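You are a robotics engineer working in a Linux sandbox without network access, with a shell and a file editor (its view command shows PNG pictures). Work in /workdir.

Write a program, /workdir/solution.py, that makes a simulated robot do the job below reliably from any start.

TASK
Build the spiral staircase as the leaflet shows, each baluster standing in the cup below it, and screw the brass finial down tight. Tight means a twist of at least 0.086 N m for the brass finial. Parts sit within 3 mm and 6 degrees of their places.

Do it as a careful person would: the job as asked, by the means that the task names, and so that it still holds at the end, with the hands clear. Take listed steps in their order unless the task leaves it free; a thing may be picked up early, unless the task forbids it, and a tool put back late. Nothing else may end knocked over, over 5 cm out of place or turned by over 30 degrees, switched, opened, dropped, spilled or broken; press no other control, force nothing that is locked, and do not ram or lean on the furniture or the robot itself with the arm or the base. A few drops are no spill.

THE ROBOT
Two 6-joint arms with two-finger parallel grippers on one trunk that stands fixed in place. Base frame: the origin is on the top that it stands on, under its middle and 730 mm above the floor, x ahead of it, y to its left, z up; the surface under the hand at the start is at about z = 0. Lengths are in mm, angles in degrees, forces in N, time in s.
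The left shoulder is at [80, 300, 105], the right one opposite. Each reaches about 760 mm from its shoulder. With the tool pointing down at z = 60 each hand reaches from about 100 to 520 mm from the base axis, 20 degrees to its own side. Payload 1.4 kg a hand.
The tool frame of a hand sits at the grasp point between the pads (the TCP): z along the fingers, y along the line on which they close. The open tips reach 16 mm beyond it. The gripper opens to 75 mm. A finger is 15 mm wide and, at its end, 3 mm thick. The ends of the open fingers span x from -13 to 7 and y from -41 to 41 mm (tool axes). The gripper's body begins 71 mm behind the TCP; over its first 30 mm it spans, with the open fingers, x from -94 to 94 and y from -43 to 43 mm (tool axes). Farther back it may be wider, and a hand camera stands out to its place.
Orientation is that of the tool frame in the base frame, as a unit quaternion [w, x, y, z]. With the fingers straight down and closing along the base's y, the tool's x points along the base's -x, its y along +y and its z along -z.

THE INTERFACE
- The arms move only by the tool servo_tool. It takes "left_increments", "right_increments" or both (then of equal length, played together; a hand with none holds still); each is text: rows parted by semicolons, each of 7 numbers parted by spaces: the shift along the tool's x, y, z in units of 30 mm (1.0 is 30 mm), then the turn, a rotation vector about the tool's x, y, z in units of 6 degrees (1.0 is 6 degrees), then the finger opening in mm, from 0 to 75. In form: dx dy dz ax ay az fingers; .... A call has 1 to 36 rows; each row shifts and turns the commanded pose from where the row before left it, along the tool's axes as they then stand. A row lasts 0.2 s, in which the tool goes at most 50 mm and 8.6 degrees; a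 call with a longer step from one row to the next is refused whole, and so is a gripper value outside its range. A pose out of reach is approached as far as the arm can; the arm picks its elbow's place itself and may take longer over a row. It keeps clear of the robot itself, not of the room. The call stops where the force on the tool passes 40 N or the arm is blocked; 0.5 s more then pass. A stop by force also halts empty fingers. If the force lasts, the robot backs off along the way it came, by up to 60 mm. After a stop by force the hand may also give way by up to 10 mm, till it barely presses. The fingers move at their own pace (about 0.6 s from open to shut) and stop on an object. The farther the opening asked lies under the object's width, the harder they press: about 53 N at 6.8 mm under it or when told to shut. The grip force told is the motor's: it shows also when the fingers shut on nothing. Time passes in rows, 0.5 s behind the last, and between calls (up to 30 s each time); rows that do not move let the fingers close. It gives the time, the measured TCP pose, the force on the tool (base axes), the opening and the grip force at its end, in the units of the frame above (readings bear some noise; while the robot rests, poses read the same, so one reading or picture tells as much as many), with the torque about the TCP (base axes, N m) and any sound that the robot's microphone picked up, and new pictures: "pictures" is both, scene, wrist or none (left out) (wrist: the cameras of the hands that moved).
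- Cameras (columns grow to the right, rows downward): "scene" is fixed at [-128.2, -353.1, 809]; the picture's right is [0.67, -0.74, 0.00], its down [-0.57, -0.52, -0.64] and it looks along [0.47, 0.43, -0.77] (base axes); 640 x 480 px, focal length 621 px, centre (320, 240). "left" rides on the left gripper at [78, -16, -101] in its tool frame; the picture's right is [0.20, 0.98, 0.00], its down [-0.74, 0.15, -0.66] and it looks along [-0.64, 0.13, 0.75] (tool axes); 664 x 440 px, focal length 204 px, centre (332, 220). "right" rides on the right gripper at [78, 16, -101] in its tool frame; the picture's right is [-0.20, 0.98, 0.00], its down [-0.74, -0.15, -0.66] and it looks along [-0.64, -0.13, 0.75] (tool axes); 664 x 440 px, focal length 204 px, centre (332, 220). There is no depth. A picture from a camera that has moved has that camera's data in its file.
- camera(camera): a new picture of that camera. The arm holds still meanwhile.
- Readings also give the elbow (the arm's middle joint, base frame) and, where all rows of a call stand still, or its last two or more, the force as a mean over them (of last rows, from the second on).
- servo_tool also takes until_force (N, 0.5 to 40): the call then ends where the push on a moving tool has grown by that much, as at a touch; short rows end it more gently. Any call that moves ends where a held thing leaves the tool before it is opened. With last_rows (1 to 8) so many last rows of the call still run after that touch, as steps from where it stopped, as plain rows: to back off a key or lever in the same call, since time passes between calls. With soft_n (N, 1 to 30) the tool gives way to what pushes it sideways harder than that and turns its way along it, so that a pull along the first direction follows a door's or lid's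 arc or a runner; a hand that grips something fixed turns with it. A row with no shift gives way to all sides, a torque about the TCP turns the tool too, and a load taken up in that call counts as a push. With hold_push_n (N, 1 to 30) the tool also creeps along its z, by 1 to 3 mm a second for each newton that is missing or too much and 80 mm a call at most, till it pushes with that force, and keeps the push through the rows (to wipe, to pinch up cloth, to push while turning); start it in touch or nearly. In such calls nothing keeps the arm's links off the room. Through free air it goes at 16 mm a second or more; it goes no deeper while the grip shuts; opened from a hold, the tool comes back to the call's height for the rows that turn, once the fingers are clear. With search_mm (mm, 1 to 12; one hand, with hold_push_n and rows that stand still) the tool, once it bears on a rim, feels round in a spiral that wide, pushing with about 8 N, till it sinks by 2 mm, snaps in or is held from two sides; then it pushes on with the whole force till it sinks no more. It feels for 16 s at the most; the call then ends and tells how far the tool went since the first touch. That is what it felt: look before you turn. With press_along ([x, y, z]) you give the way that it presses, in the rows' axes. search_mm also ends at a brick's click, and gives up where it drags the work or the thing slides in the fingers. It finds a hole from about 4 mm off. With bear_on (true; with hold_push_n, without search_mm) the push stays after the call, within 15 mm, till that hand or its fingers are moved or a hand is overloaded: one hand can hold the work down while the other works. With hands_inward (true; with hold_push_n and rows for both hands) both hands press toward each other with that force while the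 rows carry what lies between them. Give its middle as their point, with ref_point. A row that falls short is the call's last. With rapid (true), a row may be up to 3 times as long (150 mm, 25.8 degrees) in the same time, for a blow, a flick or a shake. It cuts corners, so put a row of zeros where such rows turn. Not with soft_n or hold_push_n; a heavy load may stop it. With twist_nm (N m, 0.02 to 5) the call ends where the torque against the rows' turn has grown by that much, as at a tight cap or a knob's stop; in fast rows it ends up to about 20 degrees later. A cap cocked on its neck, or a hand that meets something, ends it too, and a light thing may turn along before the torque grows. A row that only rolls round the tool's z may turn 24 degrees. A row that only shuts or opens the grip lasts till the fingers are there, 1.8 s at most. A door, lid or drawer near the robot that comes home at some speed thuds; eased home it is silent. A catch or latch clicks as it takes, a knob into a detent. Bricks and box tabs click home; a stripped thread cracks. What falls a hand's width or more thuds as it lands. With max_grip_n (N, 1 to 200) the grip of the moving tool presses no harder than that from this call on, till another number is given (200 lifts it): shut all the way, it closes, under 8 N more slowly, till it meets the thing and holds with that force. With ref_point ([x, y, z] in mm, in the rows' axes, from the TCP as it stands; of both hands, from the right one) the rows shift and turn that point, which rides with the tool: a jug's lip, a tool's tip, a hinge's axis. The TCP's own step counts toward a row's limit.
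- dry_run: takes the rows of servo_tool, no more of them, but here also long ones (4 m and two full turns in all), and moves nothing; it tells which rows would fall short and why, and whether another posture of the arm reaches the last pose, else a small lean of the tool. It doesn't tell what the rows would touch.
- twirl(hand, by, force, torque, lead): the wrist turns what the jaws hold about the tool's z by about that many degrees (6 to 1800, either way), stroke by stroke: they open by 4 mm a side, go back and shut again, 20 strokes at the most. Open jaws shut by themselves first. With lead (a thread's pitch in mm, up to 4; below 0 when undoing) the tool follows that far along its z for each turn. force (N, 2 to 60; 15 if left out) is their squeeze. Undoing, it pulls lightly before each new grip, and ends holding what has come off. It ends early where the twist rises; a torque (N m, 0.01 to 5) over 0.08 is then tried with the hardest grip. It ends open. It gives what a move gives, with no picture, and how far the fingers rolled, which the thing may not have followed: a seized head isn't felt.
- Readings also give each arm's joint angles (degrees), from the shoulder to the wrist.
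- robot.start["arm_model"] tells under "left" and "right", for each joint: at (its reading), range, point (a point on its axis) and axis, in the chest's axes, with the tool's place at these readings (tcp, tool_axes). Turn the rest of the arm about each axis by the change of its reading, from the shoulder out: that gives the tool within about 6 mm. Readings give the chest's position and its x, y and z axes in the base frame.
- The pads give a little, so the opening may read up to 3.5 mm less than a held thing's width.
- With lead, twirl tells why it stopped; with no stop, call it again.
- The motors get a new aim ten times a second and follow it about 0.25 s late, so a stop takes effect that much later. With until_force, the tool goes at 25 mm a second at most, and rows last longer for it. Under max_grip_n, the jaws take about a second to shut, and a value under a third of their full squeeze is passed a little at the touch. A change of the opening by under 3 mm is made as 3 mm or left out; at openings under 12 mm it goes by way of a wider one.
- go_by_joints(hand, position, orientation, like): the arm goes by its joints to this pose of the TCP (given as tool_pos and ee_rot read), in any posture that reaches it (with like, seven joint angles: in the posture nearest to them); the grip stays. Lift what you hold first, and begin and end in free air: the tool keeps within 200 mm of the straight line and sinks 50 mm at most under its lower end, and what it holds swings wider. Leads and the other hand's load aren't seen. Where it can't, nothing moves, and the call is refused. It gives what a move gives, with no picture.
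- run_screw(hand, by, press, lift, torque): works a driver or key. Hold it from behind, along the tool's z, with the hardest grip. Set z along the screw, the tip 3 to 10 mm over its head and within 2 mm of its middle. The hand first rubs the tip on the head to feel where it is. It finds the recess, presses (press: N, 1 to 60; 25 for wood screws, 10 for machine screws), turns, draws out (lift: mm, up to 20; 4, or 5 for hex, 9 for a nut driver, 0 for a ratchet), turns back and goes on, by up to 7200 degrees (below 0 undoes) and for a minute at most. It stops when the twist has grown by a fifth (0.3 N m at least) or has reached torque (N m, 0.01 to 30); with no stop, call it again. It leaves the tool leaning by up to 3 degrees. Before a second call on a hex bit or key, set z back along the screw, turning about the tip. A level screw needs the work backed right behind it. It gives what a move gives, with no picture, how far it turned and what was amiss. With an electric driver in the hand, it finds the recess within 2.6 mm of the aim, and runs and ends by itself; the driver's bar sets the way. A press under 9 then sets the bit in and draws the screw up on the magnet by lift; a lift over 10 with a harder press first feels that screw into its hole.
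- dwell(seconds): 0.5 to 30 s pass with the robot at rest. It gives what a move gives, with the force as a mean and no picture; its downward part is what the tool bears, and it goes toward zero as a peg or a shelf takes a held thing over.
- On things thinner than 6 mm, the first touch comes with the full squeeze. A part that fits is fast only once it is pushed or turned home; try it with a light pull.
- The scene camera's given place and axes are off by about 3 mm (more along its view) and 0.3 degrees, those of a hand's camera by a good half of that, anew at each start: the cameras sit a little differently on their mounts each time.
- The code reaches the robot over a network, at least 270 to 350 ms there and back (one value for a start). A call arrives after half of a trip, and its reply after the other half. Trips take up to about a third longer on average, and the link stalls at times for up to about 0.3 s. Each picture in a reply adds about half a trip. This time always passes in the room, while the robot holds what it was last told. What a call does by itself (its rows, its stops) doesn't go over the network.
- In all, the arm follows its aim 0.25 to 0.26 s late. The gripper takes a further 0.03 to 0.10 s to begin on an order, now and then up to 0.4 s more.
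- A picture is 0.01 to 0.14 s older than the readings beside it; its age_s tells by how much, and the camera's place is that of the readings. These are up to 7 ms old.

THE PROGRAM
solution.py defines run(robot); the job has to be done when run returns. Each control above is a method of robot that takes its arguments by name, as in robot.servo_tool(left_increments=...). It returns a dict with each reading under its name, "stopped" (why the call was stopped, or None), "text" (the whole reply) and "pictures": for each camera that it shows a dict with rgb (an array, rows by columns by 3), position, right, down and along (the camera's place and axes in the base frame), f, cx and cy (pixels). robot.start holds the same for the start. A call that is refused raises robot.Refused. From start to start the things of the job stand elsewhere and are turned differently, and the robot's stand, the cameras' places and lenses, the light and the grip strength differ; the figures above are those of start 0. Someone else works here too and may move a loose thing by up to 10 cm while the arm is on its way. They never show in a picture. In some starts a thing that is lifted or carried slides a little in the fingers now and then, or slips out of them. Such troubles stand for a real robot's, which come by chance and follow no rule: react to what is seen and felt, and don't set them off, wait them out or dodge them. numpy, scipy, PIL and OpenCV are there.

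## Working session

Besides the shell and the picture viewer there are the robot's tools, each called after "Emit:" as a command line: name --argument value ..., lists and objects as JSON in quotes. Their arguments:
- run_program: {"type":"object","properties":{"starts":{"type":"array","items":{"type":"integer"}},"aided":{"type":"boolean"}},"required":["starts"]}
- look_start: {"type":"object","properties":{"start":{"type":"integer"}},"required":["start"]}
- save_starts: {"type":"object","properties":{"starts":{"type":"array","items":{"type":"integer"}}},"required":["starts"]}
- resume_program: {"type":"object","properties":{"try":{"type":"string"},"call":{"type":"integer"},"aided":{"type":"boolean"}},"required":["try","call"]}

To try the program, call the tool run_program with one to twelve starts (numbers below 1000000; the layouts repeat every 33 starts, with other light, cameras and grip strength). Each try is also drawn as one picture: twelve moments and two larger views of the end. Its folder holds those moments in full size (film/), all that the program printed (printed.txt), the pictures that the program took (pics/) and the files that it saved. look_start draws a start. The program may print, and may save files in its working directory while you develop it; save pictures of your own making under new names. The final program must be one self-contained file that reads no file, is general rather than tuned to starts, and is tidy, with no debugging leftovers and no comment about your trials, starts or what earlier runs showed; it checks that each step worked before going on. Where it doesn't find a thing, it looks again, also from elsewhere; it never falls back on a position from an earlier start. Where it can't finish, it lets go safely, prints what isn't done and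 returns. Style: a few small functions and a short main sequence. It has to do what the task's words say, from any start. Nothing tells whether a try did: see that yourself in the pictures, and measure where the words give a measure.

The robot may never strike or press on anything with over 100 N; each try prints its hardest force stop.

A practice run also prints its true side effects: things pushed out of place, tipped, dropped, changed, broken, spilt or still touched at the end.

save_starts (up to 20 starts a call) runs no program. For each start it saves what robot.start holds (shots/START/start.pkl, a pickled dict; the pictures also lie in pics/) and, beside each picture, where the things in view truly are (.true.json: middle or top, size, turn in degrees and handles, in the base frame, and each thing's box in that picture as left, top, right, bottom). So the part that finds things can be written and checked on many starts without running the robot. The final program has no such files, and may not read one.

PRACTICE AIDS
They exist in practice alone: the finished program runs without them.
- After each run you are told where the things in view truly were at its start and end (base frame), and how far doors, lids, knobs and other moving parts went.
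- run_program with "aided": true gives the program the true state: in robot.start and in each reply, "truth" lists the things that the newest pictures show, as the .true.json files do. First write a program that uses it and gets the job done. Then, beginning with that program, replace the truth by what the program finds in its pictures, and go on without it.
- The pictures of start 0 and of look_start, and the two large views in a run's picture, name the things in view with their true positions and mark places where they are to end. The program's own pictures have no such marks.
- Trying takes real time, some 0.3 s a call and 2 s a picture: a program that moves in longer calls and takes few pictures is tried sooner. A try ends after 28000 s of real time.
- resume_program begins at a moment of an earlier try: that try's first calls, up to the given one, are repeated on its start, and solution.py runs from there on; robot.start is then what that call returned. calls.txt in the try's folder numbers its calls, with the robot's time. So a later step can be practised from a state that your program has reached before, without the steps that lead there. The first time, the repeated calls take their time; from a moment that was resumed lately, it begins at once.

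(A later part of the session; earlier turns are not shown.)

```bash
cd /workdir && cat src/h_work.py src/i_main.py
```

```text
# ---------------------------------------------------------------- taking and putting down

SQUEEZE = 40.0


def hiders(parts, pose):
    """The solids of those parts that stand near enough to a pose to hide what is there."""
    return [(part.kind.solids, part.pose) for part in parts if norm((part.pose - pose)[:3, 3]) < 130]


def across(view, prior, pose):
    """The pose, put as far from the camera as the prior: one view does not tell how far off a round thing is."""
    ray = unit(pose[:3, 3] - view.eye)
    return shift(*ray * (ray @ (prior - pose)[:3, 3])) @ pose


def in_hand(arm, view, edges):
    """The pose of the held part, by its edges in a view."""
    doubt = [2.5, 1.5, 2.5, 1.5, 0.4 if arm.load.kind is FINIAL else 2.5, 1.5]
    hand = fuse([(view, 0, (place(arm.grasp, edges[0]), *edges[1:]))], [arm.pose()], [doubt])[0]
    return across(view, arm.pose() @ arm.grasp, hand @ arm.grasp) if arm.load.kind.round else hand @ arm.grasp


def trace_load(arm, view, others):
    """Fits the held part's outline, also where the part has slid or turned in the fingers."""
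    def best(motions):
        fits = [trace(view, kind.solids, arm.pose() @ motion @ arm.load.pose, [2, 2, 2, 3, 3, 3], 8, others) for motion in motions]
        return max(fits, key=lambda fit: fit[1])

    kind, axis = arm.load.kind, arm.load.pose[:3, 2]
    slides = [shift(*by * axis) for by in (-5, 5)]
    turns = [turn(*by * round_) for round_ in (axis, np.eye(3)[1]) for by in (-30, -20, -10, 10, 20, 30)]
    found = best([np.eye(4)])
    for motions, gain in ((slides, 0.06), (turns, 0.12)):
        if found[1] < kind.share and (moved := best(motions))[1] > max(found[1] + gain, kind.share):
            found = moved
            arm.load.pose = arm.grasp = inv(arm.pose()) @ (across(view, arm.pose() @ arm.load.pose, moved[0]) if kind.round else moved[0])
            arm.rehold()
    return found


def sink(arm, by):
    """Corrects how far off the held part is, where it shows higher by so much than a touch tells."""
    ray = unit((arm.load.pose - arm.mount)[:3, 3])
    slope = arm.pose()[2, :3] @ ray
    arm.load.pose = arm.grasp = shift(*-ray * by * slope / max(slope ** 2, 0.15)) @ arm.load.pose


def refit(room, arm, part, close=False):
    """Corrects the pose of a loose part by a look from the hand, only a little if that is close. Tells whether it is there."""
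    view, others = arm.look(), hiders(without(room.parts, part), part.pose)
    doubt = [3, 3, 0.2, 0.3, 0.3, 3] if part.lying() else [3, 3, 1.5, 2, 2, 3]
    fits = [trace(view, part.kind.at_rest, guess, doubt, 5 if close else 13, others) for guess in either_way(part.kind, part.pose)]
    pose, share, _ = fits[-1] if fits[-1][1] > fits[0][1] + (0.2 if close else 0.07) else fits[0]
    if close and (room.over_base(part) or (part.kind.round and not part.lying())):
        pose = across(view, part.pose, pose)
    there = share > part.kind.share - 0.15
    part.pose = pose if there else part.pose
    return there


def approach(room, arm, part, grip):
    """Brings the open fingers round a part, looking at it on the way."""
    arm.grip(grip.opening)
    axis = part.pose[:3, 2]
    far = room.comfort(arm, [backed(part.pose @ grip.pose, distance) for distance in (60, 80)]).min() > 10
    room.travel(arm, arm.solve(backed(part.pose @ grip.pose, 80 if far else STANDOFF)))
    part.lost = not refit(room, arm, part)
    if part.lost:
        raise Trouble(f"the {part.kind.name} is not where it was")
    for distance in (STANDOFF, 10, 0)[not far:]:
        if axis @ part.pose[:3, 2] < 0:
            raise Trouble(f"the {part.kind.name} lies the other way round")
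        arm.reach(backed(part.pose @ grip.pose, distance), max(distance / 4, 2))
        if distance:
            refit(room, arm, part, True)


def take(room, arm, part, grip, threaded=False):
    """Picks a part up and measures how it lies in the fingers."""
    room.failures[grip] += 1
    approach(room, arm, part, grip)
    goal = arm.goal()
    if part.lying():  # fingertips on the table tell how deep it lies between them
        arm.tremble(arm.line(shift(z=-4 - arm.tips(goal)) @ goal, 2))
        goal = shift(z=arm.tips(arm.pose()) + part.kind.rests[1][2, 3] - part.middle()[2]) @ goal
    arm.grasp = shift(*(inv(arm.pose()) @ goal)[:3, 3] * [1, 0, 1]) @ inv(grip.held.pose)
    arm.grip(0, SQUEEZE)
    room.loose.remove(part)
    arm.load, arm.hold, arm.threaded, arm.mishaps = Part(part.kind, arm.grasp), grip.held, threaded, 0
    arm.tremble(arm.line(shift(z=LOW if threaded else LIFT / 2) @ arm.goal(), 2.5))
    if not threaded:
        arm.settle(arm.line(shift(z=LIFT / 2) @ arm.goal()))
    view, expected = arm.look(), arm.pose() @ arm.load.pose
    _, share, edges = trace_load(arm, view, hiders(room.parts, expected))
    if share < part.kind.share - 0.08:
        arm.mishaps += 1
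        raise Trouble(f"the {part.kind.name} lies askew in the fingers")
    arm.load.pose = arm.grasp = inv(arm.pose()) @ in_hand(arm, view, edges)
    if part.lying():
        sink(arm, (arm.pose() @ arm.load.pose - expected)[2, 3])
    room.failures[grip] -= 1


def back_off(arm):
    """Draws the hand back and up, as far as the joints allow."""
    path = arm.solve(between(arm.goal(), backed(arm.goal(), STANDOFF)))
    arm.settle(path[slack(path) > -6])


def let_go(room, arm):
    """Opens the fingers and backs off. The part is among the loose ones again."""
    part, arm.load, arm.threaded = Part(arm.load.kind, arm.pose() @ arm.load.pose), None, False
    room.loose.append(part)
    arm.grip(arm.hold.opening)
    back_off(arm)
    return part


def put_down(room, arm, pose):
    """Lays the held part on the table."""
    goal = pose @ inv(arm.load.pose)
    goal[2, 3] -= place(pose, arm.load.kind.corners)[:, 2].min()
    room.travel(arm, arm.solve(shift(z=45) @ goal))
    arm.reach(shift(z=10) @ goal)
    arm.tremble(arm.line(shift(z=-1) @ goal, 2))
    part = let_go(room, arm)
    part.topple()
    part.lost = not refit(room, arm, part)


def restage(room, arm, part, grip, pose):
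    """Moves a part to where the left hand can do better with it."""
    take(room, arm, part, grip)
    put_down(room, arm, pose)


def set_aside(room, arm):
    """Lays the held part on a free place of the table."""
    _, _, pose = Plan(room, arm.load.kind, room.parts).best_place(arm, [arm.hold], [0], room.parts)
    if pose is None:
        raise Trouble(f"there is no place for the {arm.load.kind.name}")
    put_down(room, arm, pose)


# ---------------------------------------------------------------- bringing a part to its seat

def outlines(room, part, below):
    """Corrects a part's pose by a look from the left hand. Gives the view, its edges, and pose and edges of a part below it."""
    left, hold = room.left, room.left.hold
    view, near = left.look(), hiders(without(without(room.parts, below), part), part.pose)
    behind = [*near, (below.kind.solids, below.pose)]
    pose, share, edges = trace_load(left, view, behind) if left.load else trace(view, part.kind.solids, part.pose, [2] * 6, 8, behind)
    if left.hold is not hold:
        raise Trouble(f"the {part.kind.name} has turned in the fingers")
    mark, mark_share, mark_edges = trace(view, below.kind.seated, below.pose, [2, 2, 1, 0.1, 0.1, 2], 10,
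                                         [*near, (part.kind.solids, pose)])
    part.lost = share < 0.3
    if part.lost:
        raise Trouble(f"the {part.kind.name} is not where it should be")
    part.pose = in_hand(left, view, edges) if left.load else pose
    return view, edges, *((mark, mark_edges) if mark_share > 0.3 else (below.pose, None))


def sight_entry(room, part):
    """Looks at a part near the pole's tip and corrects its pose. Gives its seat as it shows from there."""
    (seat, entry), tip = room.next_seat(part.kind), room.base @ shift(z=POLE)
    rod = Kind("pole", 0, [post((0, 0, 0), 2.8, -min(110, entry), 0, BRASS)], [(0, 0, 0, 3)])
    mark = room.built[-1] if part.kind is FINIAL else Part(rod, tip)
    view, _, found, edges = outlines(room, part, mark)
    if edges is None or len(edges[0]) < 20:
        return sight(room, part, False)
    return shift(*(across(view, tip, found @ inv(mark.pose) @ tip) - tip)[:3, 3]) @ seat


def sight(room, part, threaded):
    """Looks at a part near its seat and corrects its pose and the base's. Gives the seat as it shows from there."""
    (seat, entry), below = room.next_seat(part.kind), room.built[-1 if len(room.built) > 2 else 0]
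    view, edges, mark, mark_edges = outlines(room, part, below)
    tiles = tile_edges(view, mark @ inv(below.pose) @ room.base)
    off, height, angle = standing(mark @ inv(below.pose) @ seat, part.pose)
    threaded = threaded or (off < 6 and height < entry - 1)
    room.built[0].lost = not threaded and mark_edges is None
    if room.built[0].lost:
        raise Trouble("the base is not where it should be")
    sightings = [(view, index, found) for index, found in enumerate((tiles, mark_edges, edges)[:2 + threaded]) if found is not None]
    if sightings:
        poses = [room.base, below.pose, seat @ shift(z=height) @ turn(z=angle)]
        doubts = [[2, 2, 1, 0.3, 0.3, 2], [0.1, 0.1, 0.1, 0.2, 0.2, 0.1 if below.kind is BASE else 2], [0.3, 0.3, 3, 2, 2, 3]]
        base, mark, pose = fuse(sightings, poses, doubts, stacked=3)
        part.pose, seat = pose if threaded else part.pose, mark @ inv(below.pose) @ seat
        room.move_base(levelled(base))
    return seat


def sight_load(room, at_entry=False):
    """Looks how the held part lies in the left hand. Gives its seat, and how it stands to that."""
    left = room.left
    part = Part(left.load.kind, left.pose() @ left.load.pose)
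    seat = sight_entry(room, part) if at_entry else sight(room, part, left.threaded)
    left.load.pose = inv(left.pose()) @ part.pose
    return seat, standing(seat, part.pose)


def over(arm, seat, height, angle):
    """The tool pose that holds the load at some height and turn over its seat."""
    return seat @ shift(z=height) @ turn(z=angle) @ inv(arm.load.pose)


def touch_down(room, plan, angle):
    """Stands the newel post on the tiles, or the sleeve's or the finial's rim on the pole's tip, beside its place.

    Level with what it stands on, it shows how far off it is."""
    left, on_pole = room.left, plan.kind is not NEWEL
    seat, hover = sight_load(room, on_pole)[0], plan.entry + HOVER
    level, aside, bearings = (plan.entry, 5.5, (90, -90)) if on_pole else (0, 17, (60, 90, 120, -60, -90, -120))
    spots = [seat @ shift(*polar(aside, angle + by, 0)) for by in bearings]
    spot = max((spot for spot in spots if abs((inv(room.base) @ spot)[:2, 3]).max() < 68),
               key=lambda spot: room.comfort(left, over(left, spot, level, angle)))
    left.reach(over(left, spot, hover, angle))
    free = left.lag()
    for depth in (5, 9, 13, 17):
        left.tremble(left.line(over(left, spot, level - depth, angle), 2))
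        if left.lag() > free + 4:
            _, (_, height, _) = sight_load(room, on_pole)
            sink(left, np.clip(height - level, -8, 8))
            break
    left.settle(left.line(over(left, spot, hover, angle)))
    left.reach(over(left, room.next_seat(plan.kind)[0], hover, angle))


def thread(room, plan, angle):
    """Sets the held part over the pole's tip or into its socket, trying nearer and farther if it does not go on."""
    left, depth, on_pole = room.left, max(plan.entry - 11, plan.kind.proud - 3), plan.kind is not NEWEL
    hover = over(left, plan.seat, plan.entry + HOVER, angle)
    room.travel(left, left.solve(shift(z=18 * (room.comfort(left, shift(z=18) @ hover) > 3)) @ hover))
    left.trim()
    left.reach(hover)
    if plan.kind.round:
        touch_down(room, plan, angle)
    away = unit((plan.seat - left.pose() @ left.mount)[:3, 3] * [1, 1, 0])
    for farther in (0, 2, -2, 3.5, -3.5, 0):
        for look in range(3):
            seat = shift(*farther * away) @ sight_load(room, on_pole)[0]
            if look and standing(seat, left.pose() @ left.load.pose)[0] < 1:
                break
            left.reach(over(left, seat, plan.entry + 5, angle), 1.2)
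        left.tremble(left.line(over(left, seat, depth, angle), 1))
        seat, (off, height, _) = sight_load(room, on_pole)
        if off < 6 and -4 < height < depth + 5:
            left.threaded, left.mishaps = True, 0
            return depth
        left.reach(shift(z=plan.entry + 8 - depth) @ left.goal())
    room.built[0].lost = True
    raise Trouble(f"the {plan.kind.name} does not go on")


def lower(room, seat, way):
    """Carries the held part along the pole through (height, turn) steps.

    A bore that drags bends the arm upward and then jams, so the part leans against that, and anew wherever it binds."""
    left, done, outward = room.left, 0, turn(z=bearing(seat[:3, 3] - room.left.root))
    offset = (inv(seat) @ left.pose() @ left.load.pose)[:2, 3]
    steps = [step for start, end in zip(way, way[1:])
             for step in np.linspace(start, end, int(max(abs(end - start) / [4, 3])) + 2)[1:]]

    def poses(stretch, lean):
        return [about(place(seat, (0, 0, height + 8)), turn(*place(outward, (*lean, 0)) * min(height / 25, 1)))
                @ over(left, seat @ shift(*offset * min(height / max(way[0, 0], 25), 1)), height, angle) for height, angle in stretch]

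    for tries, lean in enumerate([(0, 0.7), (0, 1.6), (1.2, 1.2), (-1.2, 1.2), (0, 2.5), (2, 0.5), (-2, 0.5), (0, -0.5)]):
        if tries:
            left.tremble(left.line(poses([steps[done]], lean)[0], 4))
        while done < len(steps):
            left.follow(shaken(left.rows(poses((steps + steps[-1:] * 3)[done:done + 4], lean))))
            if left.lag() > 8:
                break
            done += 4
        else:
            return left.settle()
        done = int(np.clip(done + 2 - left.lag() // 4, 0, len(steps) - 1))
    left.tremble(left.line(poses([steps[done]], (0, 0))[0], 4))
    raise Trouble(f"the {left.load.kind.name} sticks on the pole")


def set_home(room, angle):
    """Sets the held part down from just over its seat. At a turn of zero, the baluster's foot feels for its cup."""
    left, kind = room.left, room.left.load.kind
    for _ in range(3):
        seat, (_, _, now) = sight_load(room)
        turned = standing(seat, left.goal() @ left.load.pose)[2] + np.clip(wrap(angle - now), -8, 8)
        if kind.round or abs(now - angle) < 2.5:
            break
        left.settle(left.line(over(left, seat, LOW, turned)))
    feel = 0 if angle or kind.round else 1.2
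    ahead, behind = (over(left, seat, kind.proud - 2.5, turned + aside) for aside in (feel, -feel))
    left.tremble(left.rows([*between(left.goal(), ahead, 1), *between(ahead, behind, 0.5)]))


def accept(room, part, seat):
    """Counts a part as built if its bore and, on a tread or the landing, the baluster's foot are in their places."""
    kind, first = part.kind, len(room.built) == 2
    sag = np.eye(4) if kind.round else about((0, 0, RISE / 2), turn(-1, 0.3) if first else turn(-0.3, 1.9))
    (off, height, angle), tilt = standing(seat, part.pose), (inv(seat @ sag) @ part.pose)[2]
    in_cup = tilt[2] > 0.996 if kind.round else abs(angle) < 3.9 and REACH * tilt[0] + height / 2 < 1.8
    if off < (5.5 if kind.round else 3) and -3.5 < height < kind.proud + 3.5 and in_cup:
        room.loose.remove(part)
        room.built.append(Part(kind, room.next_seat(kind)[0] @ sag))
    return part not in room.loose


def install(room, plan):
    """Brings the held part from anywhere down to its seat, or as near to it as this grip allows."""
    left, begun = room.left, room.left.threaded
    if begun and left.mishaps:
        sight_load(room)
    cost, way = plan.way_on()
    if begun:
        way = np.vstack([standing(plan.seat, left.pose() @ left.load.pose)[1:], *([way] if cost < np.inf else [])])
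    elif cost == np.inf or left.mishaps > 1 + 2 * plan.kind.round:
        return set_aside(room, left)
    else:
        way = np.minimum(way, [thread(room, plan, way[0, 1]), np.inf])
    if plan.kind not in (NEWEL, FINIAL):
        lower(room, room.next_seat(plan.kind)[0], np.vstack([way, (LOW, way[-1, 1])]))
    if plan.kind not in (NEWEL, FINIAL) or begun:
        set_home(room, way[-1, 1])
    part = let_go(room, left)
    accept(room, part, sight(room, part, True))


def advance(room, kind):
    """Takes the next step toward having a part of this kind in its place. One that lies on the base comes first."""
    for arm in room.arms:
        arm.rehold()
    if room.right.load:
        set_aside(room, room.right)
    room.park(room.right)
    parts = [part for part in room.loose if part.kind is kind]
    begun = [part for part in parts if room.over_base(part)][:1]
    if not (parts or room.left.load):
        return search(room, kind, room.base[:3, 3])
    if begun and kind.round and accept(room, begun[0], room.next_seat(kind)[0]):
        return
    for room.margin in MARGINS:
        plan = Plan(room, kind, [part for part in room.parts if part not in begun])
        if room.left.load:
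            if plan.way_on()[0] < np.inf:
                return install(room, plan)
        elif pick := plan.best_pick(begun or parts):
            return take(room, room.left, *pick, plan.threaded(pick[0].pose))
        elif plan.possible() and not (begun and plan.threaded(begun[0].pose)):
            room.park(room.left)
            if move := plan.best_restaging(begun or parts):
                return restage(room, *move)
    if not room.left.load:
        parts[room.dice.integers(len(parts))].lost = True
        raise Trouble(f"neither hand can get at the next {kind.name}")
    install(room, plan)


# ---------------------------------------------------------------- screwing the finial down

TWIST = 0.15  # N m at which a stroke ends
WRENCH = tool((0, 0, 13), 0, 56) @ shift(z=-7)  # the tool's pose in the frame of the finial's seat


def orbit(room):
    """The tool poses of the longest clockwise stroke round the finial that is clear."""
    left, centre = room.left, room.built[-1].pose[:3, 3]
    poses = shift(*centre) @ joint_turns(2, bearing(centre - left.root) + np.arange(57, -58, -6)) @ WRENCH
    clear = room.comfort(left, [poses, backed(poses, STANDOFF)], opening=34, parts=room.built[:-1]).min(0) > MARGINS[0]
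    poses = max((poses[run][clear[run]] for run in np.split(np.arange(len(poses)), np.flatnonzero(~clear))), key=len)
    if len(poses) < 6:
        raise Trouble("there is no room to turn the finial")
    return poses


def find_axis(room):
    """Looks at the finial from both ends of the stroke. Gives the gap that is left under it."""
    left, poses, (sleeve, finial), sightings = room.left, backed(orbit(room), STANDOFF), room.built[-2:], []
    left.hold = FINIAL.grips[0]
    left.grip(34)
    room.travel(left, left.solve(poses[-1]))
    for path in (poses[-1:], poses[::-1]):
        left.settle(left.rows(path))
        view = left.look()
        for index, part in enumerate((finial, sleeve)):
            pose = part.pose @ shift(z=3 * (part is finial))
            _, share, edges = trace(view, part.kind.solids, pose, [4, 4, 3, 0.1, 0.1, 1], 12, hiders(without(room.built, part), pose))
            if share > 0.3:
                sightings.append((view, index, edges))
    if sum(index == 0 for _, index, _ in sightings) < 2:
        room.built[0].lost = True
        raise Trouble("the finial is not where it should be")
    top, below = fuse(sightings, [finial.pose @ shift(z=3), sleeve.pose], [[5, 5, 3, 0.1, 0.1, 1]] * 2, [0.5, 0.5, 0.5, 0.1, 0.1, 0.1])
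    room.move_base(shift(*(top - finial.pose)[:2, 3]) @ room.base)
    return (top - below)[2, 3] - SLEEVE.height


def stroke(arm, poses):
    """Grips the finial, turns it through the poses and lets go. Tells whether the twist has ended the turn."""
    arm.grip(0, 45)
    if not arm.holding():
        raise Trouble("the fingers have missed the finial")
    path = np.array(arm.rows(shift(z=-1) @ poses))
    try:
        arm.follow((path[1:] + 0.8 * FRICTION * np.clip(np.diff(path, axis=0) / 0.3, -1, 1))[:7], twist_nm=TWIST)
    except Trouble:
        if "torque" not in (arm.reply["stopped"] or ""):
            raise
        arm.droop, droop = np.zeros(6), arm.droop
        arm.grip(34)
        arm.anchor()
        arm.droop = droop
        return True
    arm.follow(shaken([*path[7:], path[-1], path[-1]]))
    arm.grip(34)
    return False


def tighten(room):
    """Screws the finial down until two strokes in a row end at the twist, with no gap left under it."""
    left, stops = room.left, 0
    for _ in range(16):
        gap = find_axis(room)
        if stops >= 2 and gap < 2.5:
            return
        poses, stops = orbit(room), 0
        left.reach(poses[0])
        for _ in range(5):
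            stops = stops + 1 if stroke(left, poses) else 0
            here = np.argmin(norm(left.solve(poses) - left.aim, axis=1))
            left.settle(left.rows(poses[here::-1]))
            if stops >= 2:
                break
        back_off(left)
    raise Trouble("the finial does not get tight")


def untwist(room):
    """Turns the landing, and by their balusters the treads, back against the way in which the finial drags them."""
    left, landing, others = room.left, room.built[-3], without(room.built, room.built[-3])
    costs = access(room, left, LANDING, landing.pose @ joint_turns(2, [-5, 5]), LANDING.grips, others, 0).sum(0)
    if costs.min() == np.inf:
        raise Trouble("the landing is out of reach")
    grip = LANDING.grips[costs.argmin()]
    approach(room, left, landing, grip)
    left.grip(0, 15)
    left.tremble(left.line(about(room.base[:3, 3], turn(z=8)) @ left.goal(), 1.5))
    left.grip(grip.opening)
    back_off(left)
    refit(room, left, landing, True)


# ---------------------------------------------------------------- the job

def steady(room, arm):
    """After trouble: lets go of what has slipped or will not move on the pole, or else backs off."""
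    arm.reply, arm.mishaps = room.robot.dwell(seconds=0.5), arm.mishaps + 1
    if arm.load and (not arm.holding() or (arm.threaded and arm.mishaps > 3)):
        arm.aim = arm.reading()
        part = let_go(room, arm)
        part.lost = not refit(room, arm, part)
    elif arm.load and not arm.threaded and arm.goal()[2, 3] < 320:
        arm.settle(arm.line(shift(z=25) @ arm.goal()))
    elif not arm.load and arm.opening == 0:
        arm.grip(40)
        back_off(arm)


def find_lost(room):
    """Looks for whatever is not where it was."""
    if room.built[0].lost:
        relocate(room)
        room.built[0].lost = False
    for part in [part for part in room.loose if part.lost]:
        room.loose.remove(part)
        search(room, part.kind, part.middle())


def attempt(room, step, *arguments):
    """Does a step. Tells whether that went without trouble, and tidies up if not."""
    try:
        find_lost(room)
        room.shunned, room.margin = [], MARGINS[0]
        step(room, *arguments)
        return True
    except (Trouble, room.robot.Refused) as trouble:
        print(f"Trouble: {trouble}.")
    for arm in room.arms:
        with suppress(Trouble):
            steady(room, arm)
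    return False


def build(room):
    """Puts the parts in place in their order, and tightens the finial."""
    for number, kind in enumerate(ORDER, 1):
        for _ in range(18):
            if len(room.built) <= number:
                attempt(room, advance, kind)
        if len(room.built) <= number:
            raise Trouble(f"part {number}, a {kind.name}, and those after it are not in place")
    for step in (tighten, untwist, tighten):
        if not any(attempt(room, step) for _ in range(4)) and step is tighten:
            raise Trouble("the finial is not tight")


def run(robot):
    room = Room(robot)
    try:
        survey(room)
        build(room)
        print("The staircase is built and the finial is tight.")
    except (Trouble, robot.Refused) as trouble:
        print(f"Not done: {trouble}.")
    for arm in room.arms:
        with suppress(Trouble):
            if arm.load:
                (let_go if arm.threaded else set_aside)(room, arm)
            room.park(arm)
```

```bash
cd /workdir && tail -3 solution.py | cut -c1-200 && diff <(cat src/[a-z]_*.py) solution.py | head; ls runs | tail -5
```

```text
    if b: say('   STACK',tag,b[0]['centre'][:2],b[0]['yaw'],*('%s%d:%d/%d'%(t['name'].split()[-1][0],t['centre'][2],wrap(t['yaw']-b[0]['yaw']+75-30*round((t['centre'][2]-50)/17)) if 'stair' in t['name
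for _n in ('find_axis','untwist'): spy(_n,False,lambda r,*a,_n=_n:stack(_n))
LIMIT=99;TROUBLES=12
2062a2063
> LIMIT=99;TROUBLES=12
037_start5
037_start6
037_start8
038_start6
039_start5
```

Emit:
run_program --starts '[5,6,8,11,21,0,1,2,4,7,9,14]' --aided true

```text
start 5: the program ran to its end; ended at 2828 s after 959 calls; force stops 0; side effects: none; picture: runs/040_start5/film.png
truly, at the start (base frame, mm): tiled stair base middle [400.0, 507.0, 109.0], turned -88.0 degrees; stair tread middle [127.0, 424.0, 35.0], turned -124.0 degrees; stair tread middle [210.0, 266.0, 37.0], turned -166.0 degrees; stair tread middle [362.0, 368.0, 42.0], turned -90.0 degrees; stair tread middle [362.0, 271.0, 42.0], turned -90.0 degrees; stair tread middle [318.0, 727.0, 37.0], turned 103.0 degrees; stair tread middle [575.0, 228.0, 35.0], turned -178.0 degrees; stair tread middle [164.0, 551.0, 35.0], turned -112.0 degrees; stair landing middle [451.0, 679.0, 33.0], turned 16.0 degrees; pole sleeve middle [242.0, 520.0, 33.0], turned -90.0 degrees; newel post middle [242.0, 470.0, 39.0], turned -90.0 degrees; brass finial middle [133.0, 670.0, 9.0], turned -153.0 degrees; potting bench middle [312.0, -275.0, 22.0], turned -90.0 degrees; door gable middle [435.0, -254.0, 74.0], turned 0.0 degrees; blue cactus planter middle [243.0, -231.0, 17.0], turned -87.0 degrees; glazed side panel middle [433.0, 106.0, 45.0], turned -90.0 degrees
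truly, at the end (base frame, mm): tiled stair base middle [399.0, 507.0, 109.0], turned -89.0 degrees; stair tread middle [429.0, 508.0, 135.0], turned -10.0 degrees; stair tread middle [425.0, 493.0, 118.0], turned -41.0 degrees; stair tread middle [399.0, 477.0, 84.0], turned -102.0 degrees; stair tread middle [424.0, 523.0, 152.0], turned 20.0 degrees; stair tread middle [414.0, 481.0, 101.0], turned -71.0 degrees; stair landing middle [402.0, 543.0, 169.0], turned 50.0 degrees; pole sleeve middle [399.0, 507.0, 178.0], turned -40.0 degrees; newel post middle [341.0, 524.0, 48.0], turned 179.0 degrees; brass finial middle [399.0, 507.0, 223.0], turned 49.0 degrees; potting bench middle [312.0, -275.0, 22.0], turned -90.0 degrees; blue cactus planter middle [243.0, -231.0, 17.0], turned -87.0 degrees; door gable middle [435.0, -254.0, 74.0], turned 0.0 degrees; glazed roof panel middle [260.0, 118.0, 9.0], turned -90.0 degrees; glazed roof panel middle [352.0, 118.0, 9.0], turned -90.0 degrees; cactus house footing middle [320.0, -90.0, 56.0], turned -90.0 degrees
built 11 real 3301 troubles 2 ['The staircase is built and the finial is tight.']

start 6: the program ran to its end; ended at 362 s after 129 calls; force stops 0; side effects: none; picture: runs/040_start6/film.png
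truly, at the start (base frame, mm): tiled stair base middle [366.0, 136.0, 109.0], turned -89.0 degrees; stair tread middle [134.0, 27.0, 35.0], turned 140.0 degrees; stair tread middle [293.0, -140.0, 40.0], turned 115.0 degrees; stair tread middle [362.0, -32.0, 42.0], turned -90.0 degrees; stair tread middle [429.0, -126.0, 40.0], turned -11.0 degrees; stair tread middle [454.0, -32.0, 42.0], turned -90.0 degrees; stair tread middle [635.0, -66.0, 35.0], turned 119.0 degrees; stair tread middle [209.0, 182.0, 37.0], turned 164.0 degrees; stair landing middle [369.0, 325.0, 36.0], turned 132.0 degrees; brass finial middle [271.0, -34.0, 14.0], turned -43.0 degrees; glazed side panel middle [433.0, -294.0, 45.0], turned -90.0 degrees; glazed side panel middle [471.0, -294.0, 45.0], turned -90.0 degrees; glazed roof panel middle [352.0, -282.0, 9.0], turned -90.0 degrees; glazed roof panel middle [260.0, -282.0, 9.0], turned -90.0 degrees; crested ridge middle [445.0, -490.0, 21.0], turned -90.0 degrees; cactus house footing middle [320.0, -490.0, 56.0], turned -90.0 degrees
truly, at the end (base frame, mm): tiled stair base middle [366.0, 136.0, 109.0], turned -89.0 degrees; stair tread middle [134.0, 27.0, 35.0], turned 140.0 degrees; stair tread middle [293.0, -140.0, 40.0], turned 115.0 degrees; stair tread middle [362.0, -32.0, 42.0], turned -90.0 degrees; stair tread middle [429.0, -126.0, 40.0], turned -11.0 degrees; stair tread middle [454.0, -32.0, 42.0], turned -90.0 degrees; stair tread middle [635.0, -66.0, 35.0], turned 119.0 degrees; stair tread middle [209.0, 182.0, 37.0], turned 164.0 degrees; stair landing middle [369.0, 325.0, 36.0], turned 132.0 degrees; pole sleeve middle [242.0, 120.0, 33.0], turned -90.0 degrees; newel post middle [242.0, 70.0,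 39.0], turned -90.0 degrees; brass finial middle [271.0, -34.0, 14.0], turned -43.0 degrees; glazed roof panel middle [260.0, -282.0, 9.0], turned -90.0 degrees; cactus house footing middle [320.0, -490.0, 56.0], turned -90.0 degrees; glazed roof panel middle [352.0, -282.0, 9.0], turned -90.0 degrees; glazed side panel middle [433.0, -294.0, 45.0], turned -90.0 degrees

start 8: the program ran to its end; ended at 2726 s after 911 calls; force stops 0; side effects: none; picture: runs/040_start8/film.png
truly, at the start (base frame, mm): tiled stair base middle [390.0, 130.0, 109.0], turned -77.0 degrees; stair tread middle [134.0, 39.0, 35.0], turned -44.0 degrees; stair tread middle [270.0, -129.0, 42.0], turned -90.0 degrees; stair tread middle [362.0, -32.0, 42.0], turned -90.0 degrees; stair tread middle [388.0, -152.0, 42.0], turned -4.0 degrees; stair tread middle [448.0, -34.0, 40.0], turned -177.0 degrees; stair tread middle [600.0, -146.0, 35.0], turned 5.0 degrees; stair tread middle [129.0, 194.0, 35.0], turned 58.0 degrees; stair landing middle [369.0, 348.0, 34.0], turned 67.0 degrees; pole sleeve middle [242.0, 120.0, 33.0], turned -90.0 degrees; newel post middle [242.0, 70.0, 39.0], turned -90.0 degrees; brass finial middle [266.0, 313.0, 14.0], turned 67.0 degrees; glazed side panel middle [433.0, -294.0, 45.0], turned -90.0 degrees; glazed side panel middle [471.0, -294.0, 45.0], turned -90.0 degrees; glazed roof panel middle [352.0, -282.0, 9.0], turned -90.0 degrees; glazed roof panel middle [260.0, -282.0, 9.0], turned -90.0 degrees
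truly, at the end (base frame, mm): tiled stair base middle [400.0, 123.0, 109.0], turned -75.0 degrees; stair tread middle [421.0, 101.0, 101.0], turned -58.0 degrees; stair tread middle [392.0, 94.0, 67.0], turned -118.0 degrees; stair tread middle [378.0, 102.0, 50.0], turned -149.0 degrees; stair tread middle [430.0, 115.0, 119.0], turned -28.0 degrees; stair tread middle [407.0, 93.0, 84.0], turned -88.0 degrees; stair tread middle [353.0, 189.0, 14.0], turned 31.0 degrees; stair tread middle [377.0, 62.0, 52.0], turned -18.0 degrees; stair landing middle [369.0, 348.0, 34.0], turned 67.0 degrees; pole sleeve middle [298.0, 116.0, 6.0], turned 17.0 degrees; newel post middle [339.0, 126.0, 48.0], turned -105.0 degrees; glazed roof panel middle [260.0, -282.0, 9.0], turned -90.0 degrees; cactus house footing middle [320.0, -490.0, 56.0], turned -90.0 degrees; glazed roof panel middle [352.0, -282.0, 9.0], turned -90.0 degrees; glazed side panel middle [433.0, -294.0, 45.0], turned -90.0 degrees; glazed side panel middle [471.0, -294.0, 45.0], turned -90.0 degrees
built 5 real 2926 troubles 12 ['Not done: part 6, a tread, and those after it are not in place.']

start 11: the program ran to its end; ended at 2855 s after 1008 calls; force stops 0; side effects: none; picture: runs/040_start11/film.png
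truly, at the start (base frame, mm): tiled stair base middle [398.0, 123.0, 109.0], turned -69.0 degrees; stair tread middle [168.0, 41.0, 35.0], turned -21.0 degrees; stair tread middle [270.0, -129.0, 42.0], turned -90.0 degrees; stair tread middle [362.0, -32.0, 42.0], turned -90.0 degrees; stair tread middle [362.0, -129.0, 42.0], turned -90.0 degrees; stair tread middle [614.0, -154.0, 35.0], turned -126.0 degrees; stair tread middle [454.0, -129.0, 42.0], turned -90.0 degrees; stair tread middle [143.0, 173.0, 35.0], turned 131.0 degrees; stair landing middle [437.0, 294.0, 33.0], turned 130.0 degrees; pole sleeve middle [242.0, 120.0, 33.0], turned -90.0 degrees; newel post middle [242.0, 70.0, 39.0], turned -90.0 degrees; brass finial middle [309.0, 257.0, 14.0], turned 95.0 degrees; glazed side panel middle [433.0, -294.0, 45.0], turned -90.0 degrees; glazed side panel middle [471.0, -294.0, 45.0], turned -90.0 degrees; glazed roof panel middle [352.0, -282.0, 9.0], turned -90.0 degrees; glazed roof panel middle [260.0, -282.0, 9.0], turned -90.0 degrees
truly, at the end (base frame, mm): tiled stair base middle [395.0, 126.0, 109.0], turned -71.0 degrees; stair tread middle [424.0, 120.0, 118.0], turned -24.0 degrees; stair tread middle [388.0, 96.0, 68.0], turned -116.0 degrees; stair tread middle [374.0, 104.0, 51.0], turned -146.0 degrees; stair tread middle [403.0, 97.0, 84.0], turned -85.0 degrees; stair tread middle [414.0, 148.0, 152.0], turned 36.0 degrees; stair tread middle [417.0, 106.0, 101.0], turned -54.0 degrees; stair tread middle [423.0, 135.0, 135.0], turned 6.0 degrees; stair landing middle [387.0, 161.0, 169.0], turned 67.0 degrees; pole sleeve middle [394.0, 126.0, 178.0], turned -95.0 degrees; newel post middle [334.0, 125.0, 48.0], turned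 -97.0 degrees; brass finial middle [395.0, 126.0, 223.0], turned 164.0 degrees; glazed roof panel middle [260.0, -282.0, 9.0], turned -90.0 degrees; cactus house footing middle [320.0, -490.0, 56.0], turned -90.0 degrees; glazed roof panel middle [352.0, -282.0, 9.0], turned -90.0 degrees; glazed side panel middle [433.0, -294.0, 45.0], turned -90.0 degrees
built 11 real 3515 troubles 8 ['The staircase is built and the finial is tight.']

start 21: the program ran to its end; ended at 3039 s after 1060 calls; force stops 0; side effects: none; picture: runs/040_start21/film.png
truly, at the start (base frame, mm): tiled stair base middle [393.0, 122.0, 109.0], turned -103.0 degrees; stair tread middle [270.0, -32.0, 42.0], turned -90.0 degrees; stair tread middle [287.0, -140.0, 42.0], turned -179.0 degrees; stair tread middle [597.0, -146.0, 35.0], turned 158.0 degrees; stair tread middle [134.0, -123.0, 35.0], turned 97.0 degrees; stair tread middle [149.0, 70.0, 35.0], turned 165.0 degrees; stair tread middle [399.0, -136.0, 42.0], turned 156.0 degrees; stair landing middle [416.0, 283.0, 36.0], turned -83.0 degrees; pole sleeve middle [242.0, 120.0, 33.0], turned -90.0 degrees; newel post middle [242.0, 70.0, 39.0], turned -90.0 degrees; brass finial middle [168.0, 189.0, 9.0], turned 124.0 degrees; glazed side panel middle [433.0, -294.0, 45.0], turned -90.0 degrees; glazed side panel middle [471.0, -294.0, 45.0], turned -90.0 degrees; glazed roof panel middle [352.0, -282.0, 9.0], turned -90.0 degrees; glazed roof panel middle [260.0, -282.0, 9.0], turned -90.0 degrees; staircase leaflet middle [617.0, 230.0, 133.0], turned -86.0 degrees
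truly, at the end (base frame, mm): tiled stair base middle [396.0, 124.0, 109.0], turned -106.0 degrees; stair tread middle [366.0, 118.0, 51.0], turned 180.0 degrees; stair tread middle [374.0, 104.0, 68.0], turned -150.0 degrees; stair tread middle [425.0, 132.0, 152.0], turned 1.0 degrees; stair tread middle [425.0, 116.0, 135.0], turned -29.0 degrees; stair tread middle [403.0, 95.0, 101.0], turned -89.0 degrees; stair tread middle [417.0, 103.0, 118.0], turned -59.0 degrees; stair tread middle [387.0, 96.0, 84.0], turned -119.0 degrees; stair landing middle [410.0, 158.0, 169.0], turned 32.0 degrees; pole sleeve middle [396.0, 125.0, 178.0], turned -132.0 degrees; newel post middle [345.0, 158.0, 48.0], turned -137.0 degrees; brass finial middle [396.0, 124.0, 223.0], turned 128.0 degrees; glazed roof panel middle [260.0, -282.0, 9.0], turned -90.0 degrees; cactus house footing middle [320.0, -490.0, 56.0], turned -90.0 degrees; glazed roof panel middle [352.0, -282.0, 9.0], turned -90.0 degrees; glazed side panel middle [433.0, -294.0, 45.0], turned -90.0 degrees
built 11 real 3727 troubles 1 ['The staircase is built and the finial is tight.']

start 0: the program ran to its end; ended at 4575 s after 1663 calls; force stops 0; side effects: none; picture: runs/040_start0/film.png
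truly, at the start (base frame, mm): tiled stair base middle [373.0, 125.0, 109.0], turned -83.0 degrees; stair tread middle [270.0, -32.0, 42.0], turned -90.0 degrees; stair tread middle [245.0, -138.0, 38.0], turned -1.0 degrees; stair tread middle [362.0, -32.0, 42.0], turned -90.0 degrees; stair tread middle [110.0, -76.0, 35.0], turned 100.0 degrees; stair tread middle [454.0, -32.0, 42.0], turned -90.0 degrees; stair tread middle [606.0, -128.0, 35.0], turned 47.0 degrees; stair tread middle [419.0, 306.0, 36.0], turned -98.0 degrees; stair landing middle [109.0, 94.0, 33.0], turned 107.0 degrees; pole sleeve middle [242.0, 120.0, 33.0], turned -90.0 degrees; newel post middle [242.0, 70.0, 39.0], turned -90.0 degrees; brass finial middle [240.0, 227.0, 12.0], turned -90.0 degrees; glazed side panel middle [433.0, -294.0, 45.0], turned -90.0 degrees; glazed side panel middle [471.0, -294.0, 45.0], turned -90.0 degrees; glazed roof panel middle [352.0, -282.0, 9.0], turned -90.0 degrees; glazed roof panel middle [260.0, -282.0, 9.0], turned -90.0 degrees
truly, at the end (base frame, mm): tiled stair base middle [373.0, 125.0, 109.0], turned -83.0 degrees; stair tread middle [390.0, 99.0, 100.0], turned -68.0 degrees; stair tread middle [401.0, 111.0, 117.0], turned -38.0 degrees; stair tread middle [348.0, 108.0, 50.0], turned -159.0 degrees; stair tread middle [404.0, 126.0, 134.0], turned -9.0 degrees; stair tread middle [375.0, 94.0, 84.0], turned -98.0 degrees; stair tread middle [399.0, 141.0, 152.0], turned 21.0 degrees; stair tread middle [360.0, 97.0, 67.0], turned -129.0 degrees; stair landing middle [375.0, 162.0, 169.0], turned 51.0 degrees; pole sleeve middle [373.0, 125.0, 179.0], turned -137.0 degrees; newel post middle [313.0, 137.0, 48.0], turned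 -127.0 degrees; brass finial middle [339.0, 167.0, 157.0], turned -15.0 degrees; glazed roof panel middle [260.0, -282.0, 9.0], turned -90.0 degrees; cactus house footing middle [320.0, -490.0, 56.0], turned -90.0 degrees; glazed roof panel middle [352.0, -282.0, 9.0], turned -90.0 degrees; glazed side panel middle [433.0, -294.0, 45.0], turned -90.0 degrees
built 10 real 3782 troubles 12 ['Trouble: a finial is nowhere to be seen.']

start 1: the program ran to its end; ended at 1650 s after 607 calls; force stops 1, the hardest at 43 N; side effects: none; picture: runs/040_start1/film.png
truly, at the start (base frame, mm): tiled stair base middle [376.0, 416.0, 109.0], turned 90.0 degrees; stair tread middle [270.0, 268.0, 42.0], turned -90.0 degrees; stair tread middle [144.0, 606.0, 35.0], turned 114.0 degrees; stair tread middle [365.0, 283.0, 40.0], turned 8.0 degrees; stair tread middle [142.0, 222.0, 35.0], turned 80.0 degrees; stair tread middle [454.0, 268.0, 42.0], turned -90.0 degrees; stair tread middle [460.0, 154.0, 42.0], turned -161.0 degrees; stair tread middle [111.0, 435.0, 35.0], turned -160.0 degrees; stair landing middle [369.0, 568.0, 42.0], turned 90.0 degrees; pole sleeve middle [242.0, 420.0, 33.0], turned -90.0 degrees; newel post middle [242.0, 370.0, 39.0], turned -90.0 degrees; brass finial middle [236.0, 627.0, 11.0], turned 82.0 degrees; door gable middle [435.0, -354.0, 74.0], turned 0.0 degrees; potting bench middle [312.0, -375.0, 22.0], turned -90.0 degrees; crested ridge middle [445.0, -190.0, 21.0], turned -90.0 degrees; cactus house footing middle [320.0, -190.0, 56.0], turned -90.0 degrees
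truly, at the end (base frame, mm): tiled stair base middle [363.0, 395.0, 109.0], turned 86.0 degrees; stair tread middle [337.0, 413.0, 118.0], turned 133.0 degrees; stair tread middle [380.0, 420.0, 67.0], turned 42.0 degrees; stair tread middle [365.0, 426.0, 84.0], turned 73.0 degrees; stair tread middle [142.0, 222.0, 35.0], turned 80.0 degrees; stair tread middle [390.0, 407.0, 51.0], turned 11.0 degrees; stair tread middle [350.0, 423.0, 101.0], turned 103.0 degrees; stair tread middle [335.0, 409.0, 152.0], turned 141.0 degrees; stair landing middle [369.0, 568.0, 42.0], turned 90.0 degrees; newel post middle [419.0, 372.0, 48.0], turned -88.0 degrees; brass finial middle [236.0, 627.0, 11.0], turned 82.0 degrees; potting bench middle [312.0, -375.0, 22.0], turned -90.0 degrees; blue cactus planter middle [243.0, -331.0, 17.0], turned -87.0 degrees; door gable middle [435.0, -354.0, 74.0], turned 0.0 degrees; cactus house footing middle [320.0, -190.0, 56.0], turned -90.0 degrees; crested ridge middle [445.0, -190.0, 21.0], turned -90.0 degrees
built 6 real 1879 troubles 3 ['Not done: row 1 steps farther than a row can; nothing moved.']

start 2: the program ran to its end; ended at 2758 s after 939 calls; force stops 0; side effects: none; picture: runs/040_start2/film.png
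truly, at the start (base frame, mm): tiled stair base middle [359.0, 420.0, 109.0], turned -83.0 degrees; stair tread middle [222.0, 257.0, 38.0], turned -122.0 degrees; stair tread middle [97.0, 486.0, 35.0], turned 105.0 degrees; stair tread middle [362.0, 268.0, 42.0], turned -90.0 degrees; stair tread middle [324.0, 153.0, 40.0], turned -90.0 degrees; stair tread middle [454.0, 268.0, 42.0], turned -90.0 degrees; stair tread middle [603.0, 175.0, 35.0], turned 31.0 degrees; stair tread middle [181.0, 683.0, 35.0], turned -69.0 degrees; stair landing middle [397.0, 666.0, 33.0], turned 122.0 degrees; pole sleeve middle [242.0, 420.0, 33.0], turned -90.0 degrees; newel post middle [242.0, 370.0, 39.0], turned -90.0 degrees; brass finial middle [203.0, 581.0, 9.0], turned 21.0 degrees; door gable middle [435.0, -354.0, 74.0], turned 0.0 degrees; potting bench middle [312.0, -375.0, 22.0], turned -90.0 degrees; crested ridge middle [445.0, -190.0, 21.0], turned -90.0 degrees; cactus house footing middle [320.0, -190.0, 56.0], turned -90.0 degrees
truly, at the end (base frame, mm): tiled stair base middle [359.0, 421.0, 109.0], turned -83.0 degrees; stair tread middle [383.0, 438.0, 152.0], turned 23.0 degrees; stair tread middle [386.0, 409.0, 118.0], turned -36.0 degrees; stair tread middle [346.0, 393.0, 68.0], turned -127.0 degrees; stair tread middle [334.0, 404.0, 51.0], turned -157.0 degrees; stair tread middle [377.0, 397.0, 101.0], turned -66.0 degrees; stair tread middle [389.0, 424.0, 135.0], turned -7.0 degrees; stair tread middle [362.0, 391.0, 84.0], turned -96.0 degrees; stair landing middle [359.0, 457.0, 169.0], turned 54.0 degrees; pole sleeve middle [358.0, 421.0, 178.0], turned -177.0 degrees; newel post middle [299.0, 432.0, 48.0], turned 162.0 degrees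; brass finial middle [359.0, 421.0, 223.0], turned 109.0 degrees; potting bench middle [312.0, -375.0, 22.0], turned -90.0 degrees; blue cactus planter middle [243.0, -331.0, 17.0], turned -87.0 degrees; door gable middle [435.0, -354.0, 74.0], turned 0.0 degrees; cactus house footing middle [320.0, -190.0, 56.0], turned -90.0 degrees
built 11 real 3294 troubles 0 ['The staircase is built and the finial is tight.']

start 4: the program ran to its end; ended at 3102 s after 1040 calls; force stops 0; side effects: none; picture: runs/040_start4/film.png
truly, at the start (base frame, mm): tiled stair base middle [354.0, 216.0, 109.0], turned -97.0 degrees; stair tread middle [170.0, 255.0, 35.0], turned -81.0 degrees; stair tread middle [171.0, 152.0, 35.0], turned -61.0 degrees; stair tread middle [362.0, 68.0, 42.0], turned -90.0 degrees; stair tread middle [362.0, -29.0, 42.0], turned -90.0 degrees; stair tread middle [454.0, 68.0, 42.0], turned -90.0 degrees; stair tread middle [515.0, -44.0, 37.0], turned 36.0 degrees; stair tread middle [156.0, 414.0, 35.0], turned -133.0 degrees; stair landing middle [429.0, 437.0, 35.0], turned 106.0 degrees; pole sleeve middle [242.0, 220.0, 33.0], turned -90.0 degrees; newel post middle [242.0, 170.0, 39.0], turned -90.0 degrees; brass finial middle [482.0, 155.0, 9.0], turned 27.0 degrees; glazed side panel middle [433.0, -194.0, 45.0], turned -90.0 degrees; glazed side panel middle [471.0, -194.0, 45.0], turned -90.0 degrees; crested ridge middle [445.0, -390.0, 21.0], turned -90.0 degrees; cactus house footing middle [320.0, -390.0, 56.0], turned -90.0 degrees
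truly, at the end (base frame, mm): tiled stair base middle [354.0, 216.0, 109.0], turned -98.0 degrees; stair tread middle [377.0, 198.0, 118.0], turned -50.0 degrees; stair tread middle [365.0, 189.0, 101.0], turned -80.0 degrees; stair tread middle [349.0, 187.0, 84.0], turned -111.0 degrees; stair tread middle [335.0, 193.0, 67.0], turned -142.0 degrees; stair tread middle [326.0, 206.0, 51.0], turned -173.0 degrees; stair tread middle [381.0, 228.0, 152.0], turned 11.0 degrees; stair tread middle [383.0, 213.0, 135.0], turned -20.0 degrees; stair landing middle [362.0, 251.0, 169.0], turned 41.0 degrees; pole sleeve middle [353.0, 217.0, 178.0], turned -166.0 degrees; newel post middle [299.0, 243.0, 48.0], turned -161.0 degrees; brass finial middle [354.0, 216.0, 223.0], turned 159.0 degrees; cactus house footing middle [320.0, -390.0, 56.0], turned -90.0 degrees; blue cactus planter middle [243.0, -531.0, 17.0], turned -87.0 degrees; glazed roof panel middle [260.0, -182.0, 9.0], turned -90.0 degrees; crested ridge middle [445.0, -390.0, 21.0], turned -90.0 degrees
built 11 real 3677 troubles 2 ['The staircase is built and the finial is tight.']

start 7: the program ran to its end; ended at 2875 s after 1014 calls; force stops 0; side effects: none; picture: runs/040_start7/film.png
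truly, at the start (base frame, mm): tiled stair base middle [396.0, 115.0, 109.0], turned -91.0 degrees; stair tread middle [225.0, 12.0, 36.0], turned -1.0 degrees; stair tread middle [136.0, 125.0, 35.0], turned 115.0 degrees; stair tread middle [362.0, -32.0, 42.0], turned -90.0 degrees; stair tread middle [240.0, -137.0, 38.0], turned 95.0 degrees; stair tread middle [454.0, -32.0, 42.0], turned -90.0 degrees; stair tread middle [463.0, -123.0, 40.0], turned 41.0 degrees; stair tread middle [224.0, 306.0, 40.0], turned -74.0 degrees; stair landing middle [438.0, 273.0, 33.0], turned 155.0 degrees; pole sleeve middle [242.0, 120.0, 33.0], turned -90.0 degrees; newel post middle [242.0, 70.0, 39.0], turned -90.0 degrees; brass finial middle [322.0, 278.0, 14.0], turned 153.0 degrees; glazed side panel middle [433.0, -294.0, 45.0], turned -90.0 degrees; glazed side panel middle [471.0, -294.0, 45.0], turned -90.0 degrees; glazed roof panel middle [352.0, -282.0, 9.0], turned -90.0 degrees; glazed roof panel middle [260.0, -282.0, 9.0], turned -90.0 degrees
truly, at the end (base frame, mm): stair tread middle [421.0, 101.0, 118.0], turned -42.0 degrees; stair tread middle [410.0, 90.0, 101.0], turned -73.0 degrees; stair tread middle [422.0, 131.0, 152.0], turned 18.0 degrees; stair tread middle [426.0, 116.0, 135.0], turned -12.0 degrees; stair landing middle [400.0, 152.0, 169.0], turned 48.0 degrees; pole sleeve middle [395.0, 116.0, 178.0], turned -134.0 degrees; brass finial middle [396.0, 116.0, 223.0], turned 154.0 degrees; glazed roof panel middle [260.0, -282.0, 9.0], turned -90.0 degrees; cactus house footing middle [320.0, -490.0, 56.0], turned -90.0 degrees; glazed roof panel middle [352.0, -282.0, 9.0], turned -90.0 degrees; glazed side panel middle [433.0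, -294.0, 45.0], turned -90.0 degrees; glazed side panel middle [471.0, -294.0, 45.0], turned -90.0 degrees; crested ridge middle [445.0, -490.0, 21.0], turned -90.0 degrees; blue cactus planter middle [243.0, -631.0, 17.0], turned -87.0 degrees; potting bench middle [312.0, -675.0, 22.0], turned -90.0 degrees; door gable middle [435.0, -654.0, 74.0], turned 0.0 degrees
built 11 real 3571 troubles 0 ['The staircase is built and the finial is tight.']

start 9: the program ran to its end; ended at 2996 s after 1056 calls; force stops 0; side effects: none; picture: runs/040_start9/film.png
truly, at the start (base frame, mm): tiled stair base middle [376.0, 112.0, 109.0], turned -98.0 degrees; stair tread middle [270.0, -32.0, 42.0], turned -90.0 degrees; stair tread middle [171.0, 71.0, 35.0], turned 7.0 degrees; stair tread middle [362.0, -32.0, 42.0], turned -90.0 degrees; stair tread middle [376.0, -147.0, 42.0], turned 2.0 degrees; stair tread middle [454.0, -32.0, 42.0], turned -90.0 degrees; stair tread middle [585.0, -184.0, 35.0], turned -156.0 degrees; stair tread middle [153.0, 190.0, 35.0], turned 116.0 degrees; stair landing middle [235.0, 326.0, 39.0], turned -179.0 degrees; pole sleeve middle [242.0, 120.0, 33.0], turned -90.0 degrees; newel post middle [242.0, 70.0, 39.0], turned -90.0 degrees; brass finial middle [161.0, -18.0, 9.0], turned 116.0 degrees; glazed side panel middle [433.0, -294.0, 45.0], turned -90.0 degrees; glazed side panel middle [471.0, -294.0, 45.0], turned -90.0 degrees; glazed roof panel middle [352.0, -282.0, 9.0], turned -90.0 degrees; glazed roof panel middle [260.0, -282.0, 9.0], turned -90.0 degrees
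truly, at the end (base frame, mm): tiled stair base middle [406.0, 109.0, 109.0], turned -98.0 degrees; stair tread middle [387.0, 86.0, 67.0], turned -142.0 degrees; stair tread middle [430.0, 91.0, 118.0], turned -49.0 degrees; stair tread middle [378.0, 99.0, 51.0], turned -172.0 degrees; stair tread middle [417.0, 82.0, 101.0], turned -80.0 degrees; stair tread middle [402.0, 79.0, 84.0], turned -111.0 degrees; stair tread middle [434.0, 121.0, 152.0], turned 10.0 degrees; stair tread middle [436.0, 105.0, 135.0], turned -20.0 degrees; stair landing middle [415.0, 144.0, 169.0], turned 41.0 degrees; pole sleeve middle [406.0, 110.0, 178.0], turned -132.0 degrees; newel post middle [351.0, 136.0, 48.0], turned -13.0 degrees; brass finial middle [406.0, 109.0, 223.0], turned 118.0 degrees; glazed roof panel middle [260.0, -282.0, 9.0], turned -90.0 degrees; cactus house footing middle [320.0, -490.0, 56.0], turned -90.0 degrees; glazed roof panel middle [352.0, -282.0, 9.0], turned -90.0 degrees; glazed side panel middle [433.0, -294.0, 45.0], turned -90.0 degrees
built 11 real 3720 troubles 5 ['The staircase is built and the finial is tight.']

start 14: the program ran to its end; ended at 2863 s after 996 calls; force stops 0; side effects: none; picture: runs/040_start14/film.png
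truly, at the start (base frame, mm): tiled stair base middle [389.0, 121.0, 109.0], turned -90.0 degrees; stair tread middle [270.0, -32.0, 42.0], turned -90.0 degrees; stair tread middle [270.0, -129.0, 42.0], turned -90.0 degrees; stair tread middle [99.0, -85.0, 35.0], turned 3.0 degrees; stair tread middle [362.0, -129.0, 42.0], turned -90.0 degrees; stair tread middle [379.0, -36.0, 40.0], turned 157.0 degrees; stair tread middle [469.0, -140.0, 41.0], turned 29.0 degrees; stair tread middle [169.0, 199.0, 35.0], turned -30.0 degrees; stair landing middle [280.0, 277.0, 38.0], turned 111.0 degrees; pole sleeve middle [242.0, 120.0, 33.0], turned -90.0 degrees; newel post middle [242.0, 70.0, 39.0], turned -90.0 degrees; brass finial middle [188.0, -19.0, 9.0], turned -161.0 degrees; glazed side panel middle [433.0, -294.0, 45.0], turned -90.0 degrees; glazed side panel middle [471.0, -294.0, 45.0], turned -90.0 degrees; glazed roof panel middle [352.0, -282.0, 9.0], turned -90.0 degrees; glazed roof panel middle [260.0, -282.0, 9.0], turned -90.0 degrees
truly, at the end (base frame, mm): tiled stair base middle [417.0, 110.0, 109.0], turned -89.0 degrees; stair tread middle [432.0, 85.0, 101.0], turned -72.0 degrees; stair tread middle [401.0, 84.0, 67.0], turned -133.0 degrees; stair tread middle [443.0, 96.0, 118.0], turned -41.0 degrees; stair tread middle [417.0, 80.0, 84.0], turned -103.0 degrees; stair tread middle [447.0, 111.0, 135.0], turned -11.0 degrees; stair tread middle [443.0, 126.0, 152.0], turned 18.0 degrees; stair tread middle [391.0, 96.0, 51.0], turned -164.0 degrees; stair landing middle [421.0, 146.0, 169.0], turned 48.0 degrees; pole sleeve middle [417.0, 111.0, 178.0], turned -126.0 degrees; newel post middle [359.0, 128.0, 48.0], turned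 -128.0 degrees; brass finial middle [417.0, 110.0, 223.0], turned 103.0 degrees; glazed roof panel middle [260.0, -282.0, 9.0], turned -90.0 degrees; cactus house footing middle [320.0, -490.0, 56.0], turned -90.0 degrees; glazed roof panel middle [352.0, -282.0, 9.0], turned -90.0 degrees; glazed side panel middle [433.0, -294.0, 45.0], turned -90.0 degrees
built 11 real 3521 troubles 2 ['The staircase is built and the finial is tight.']
```

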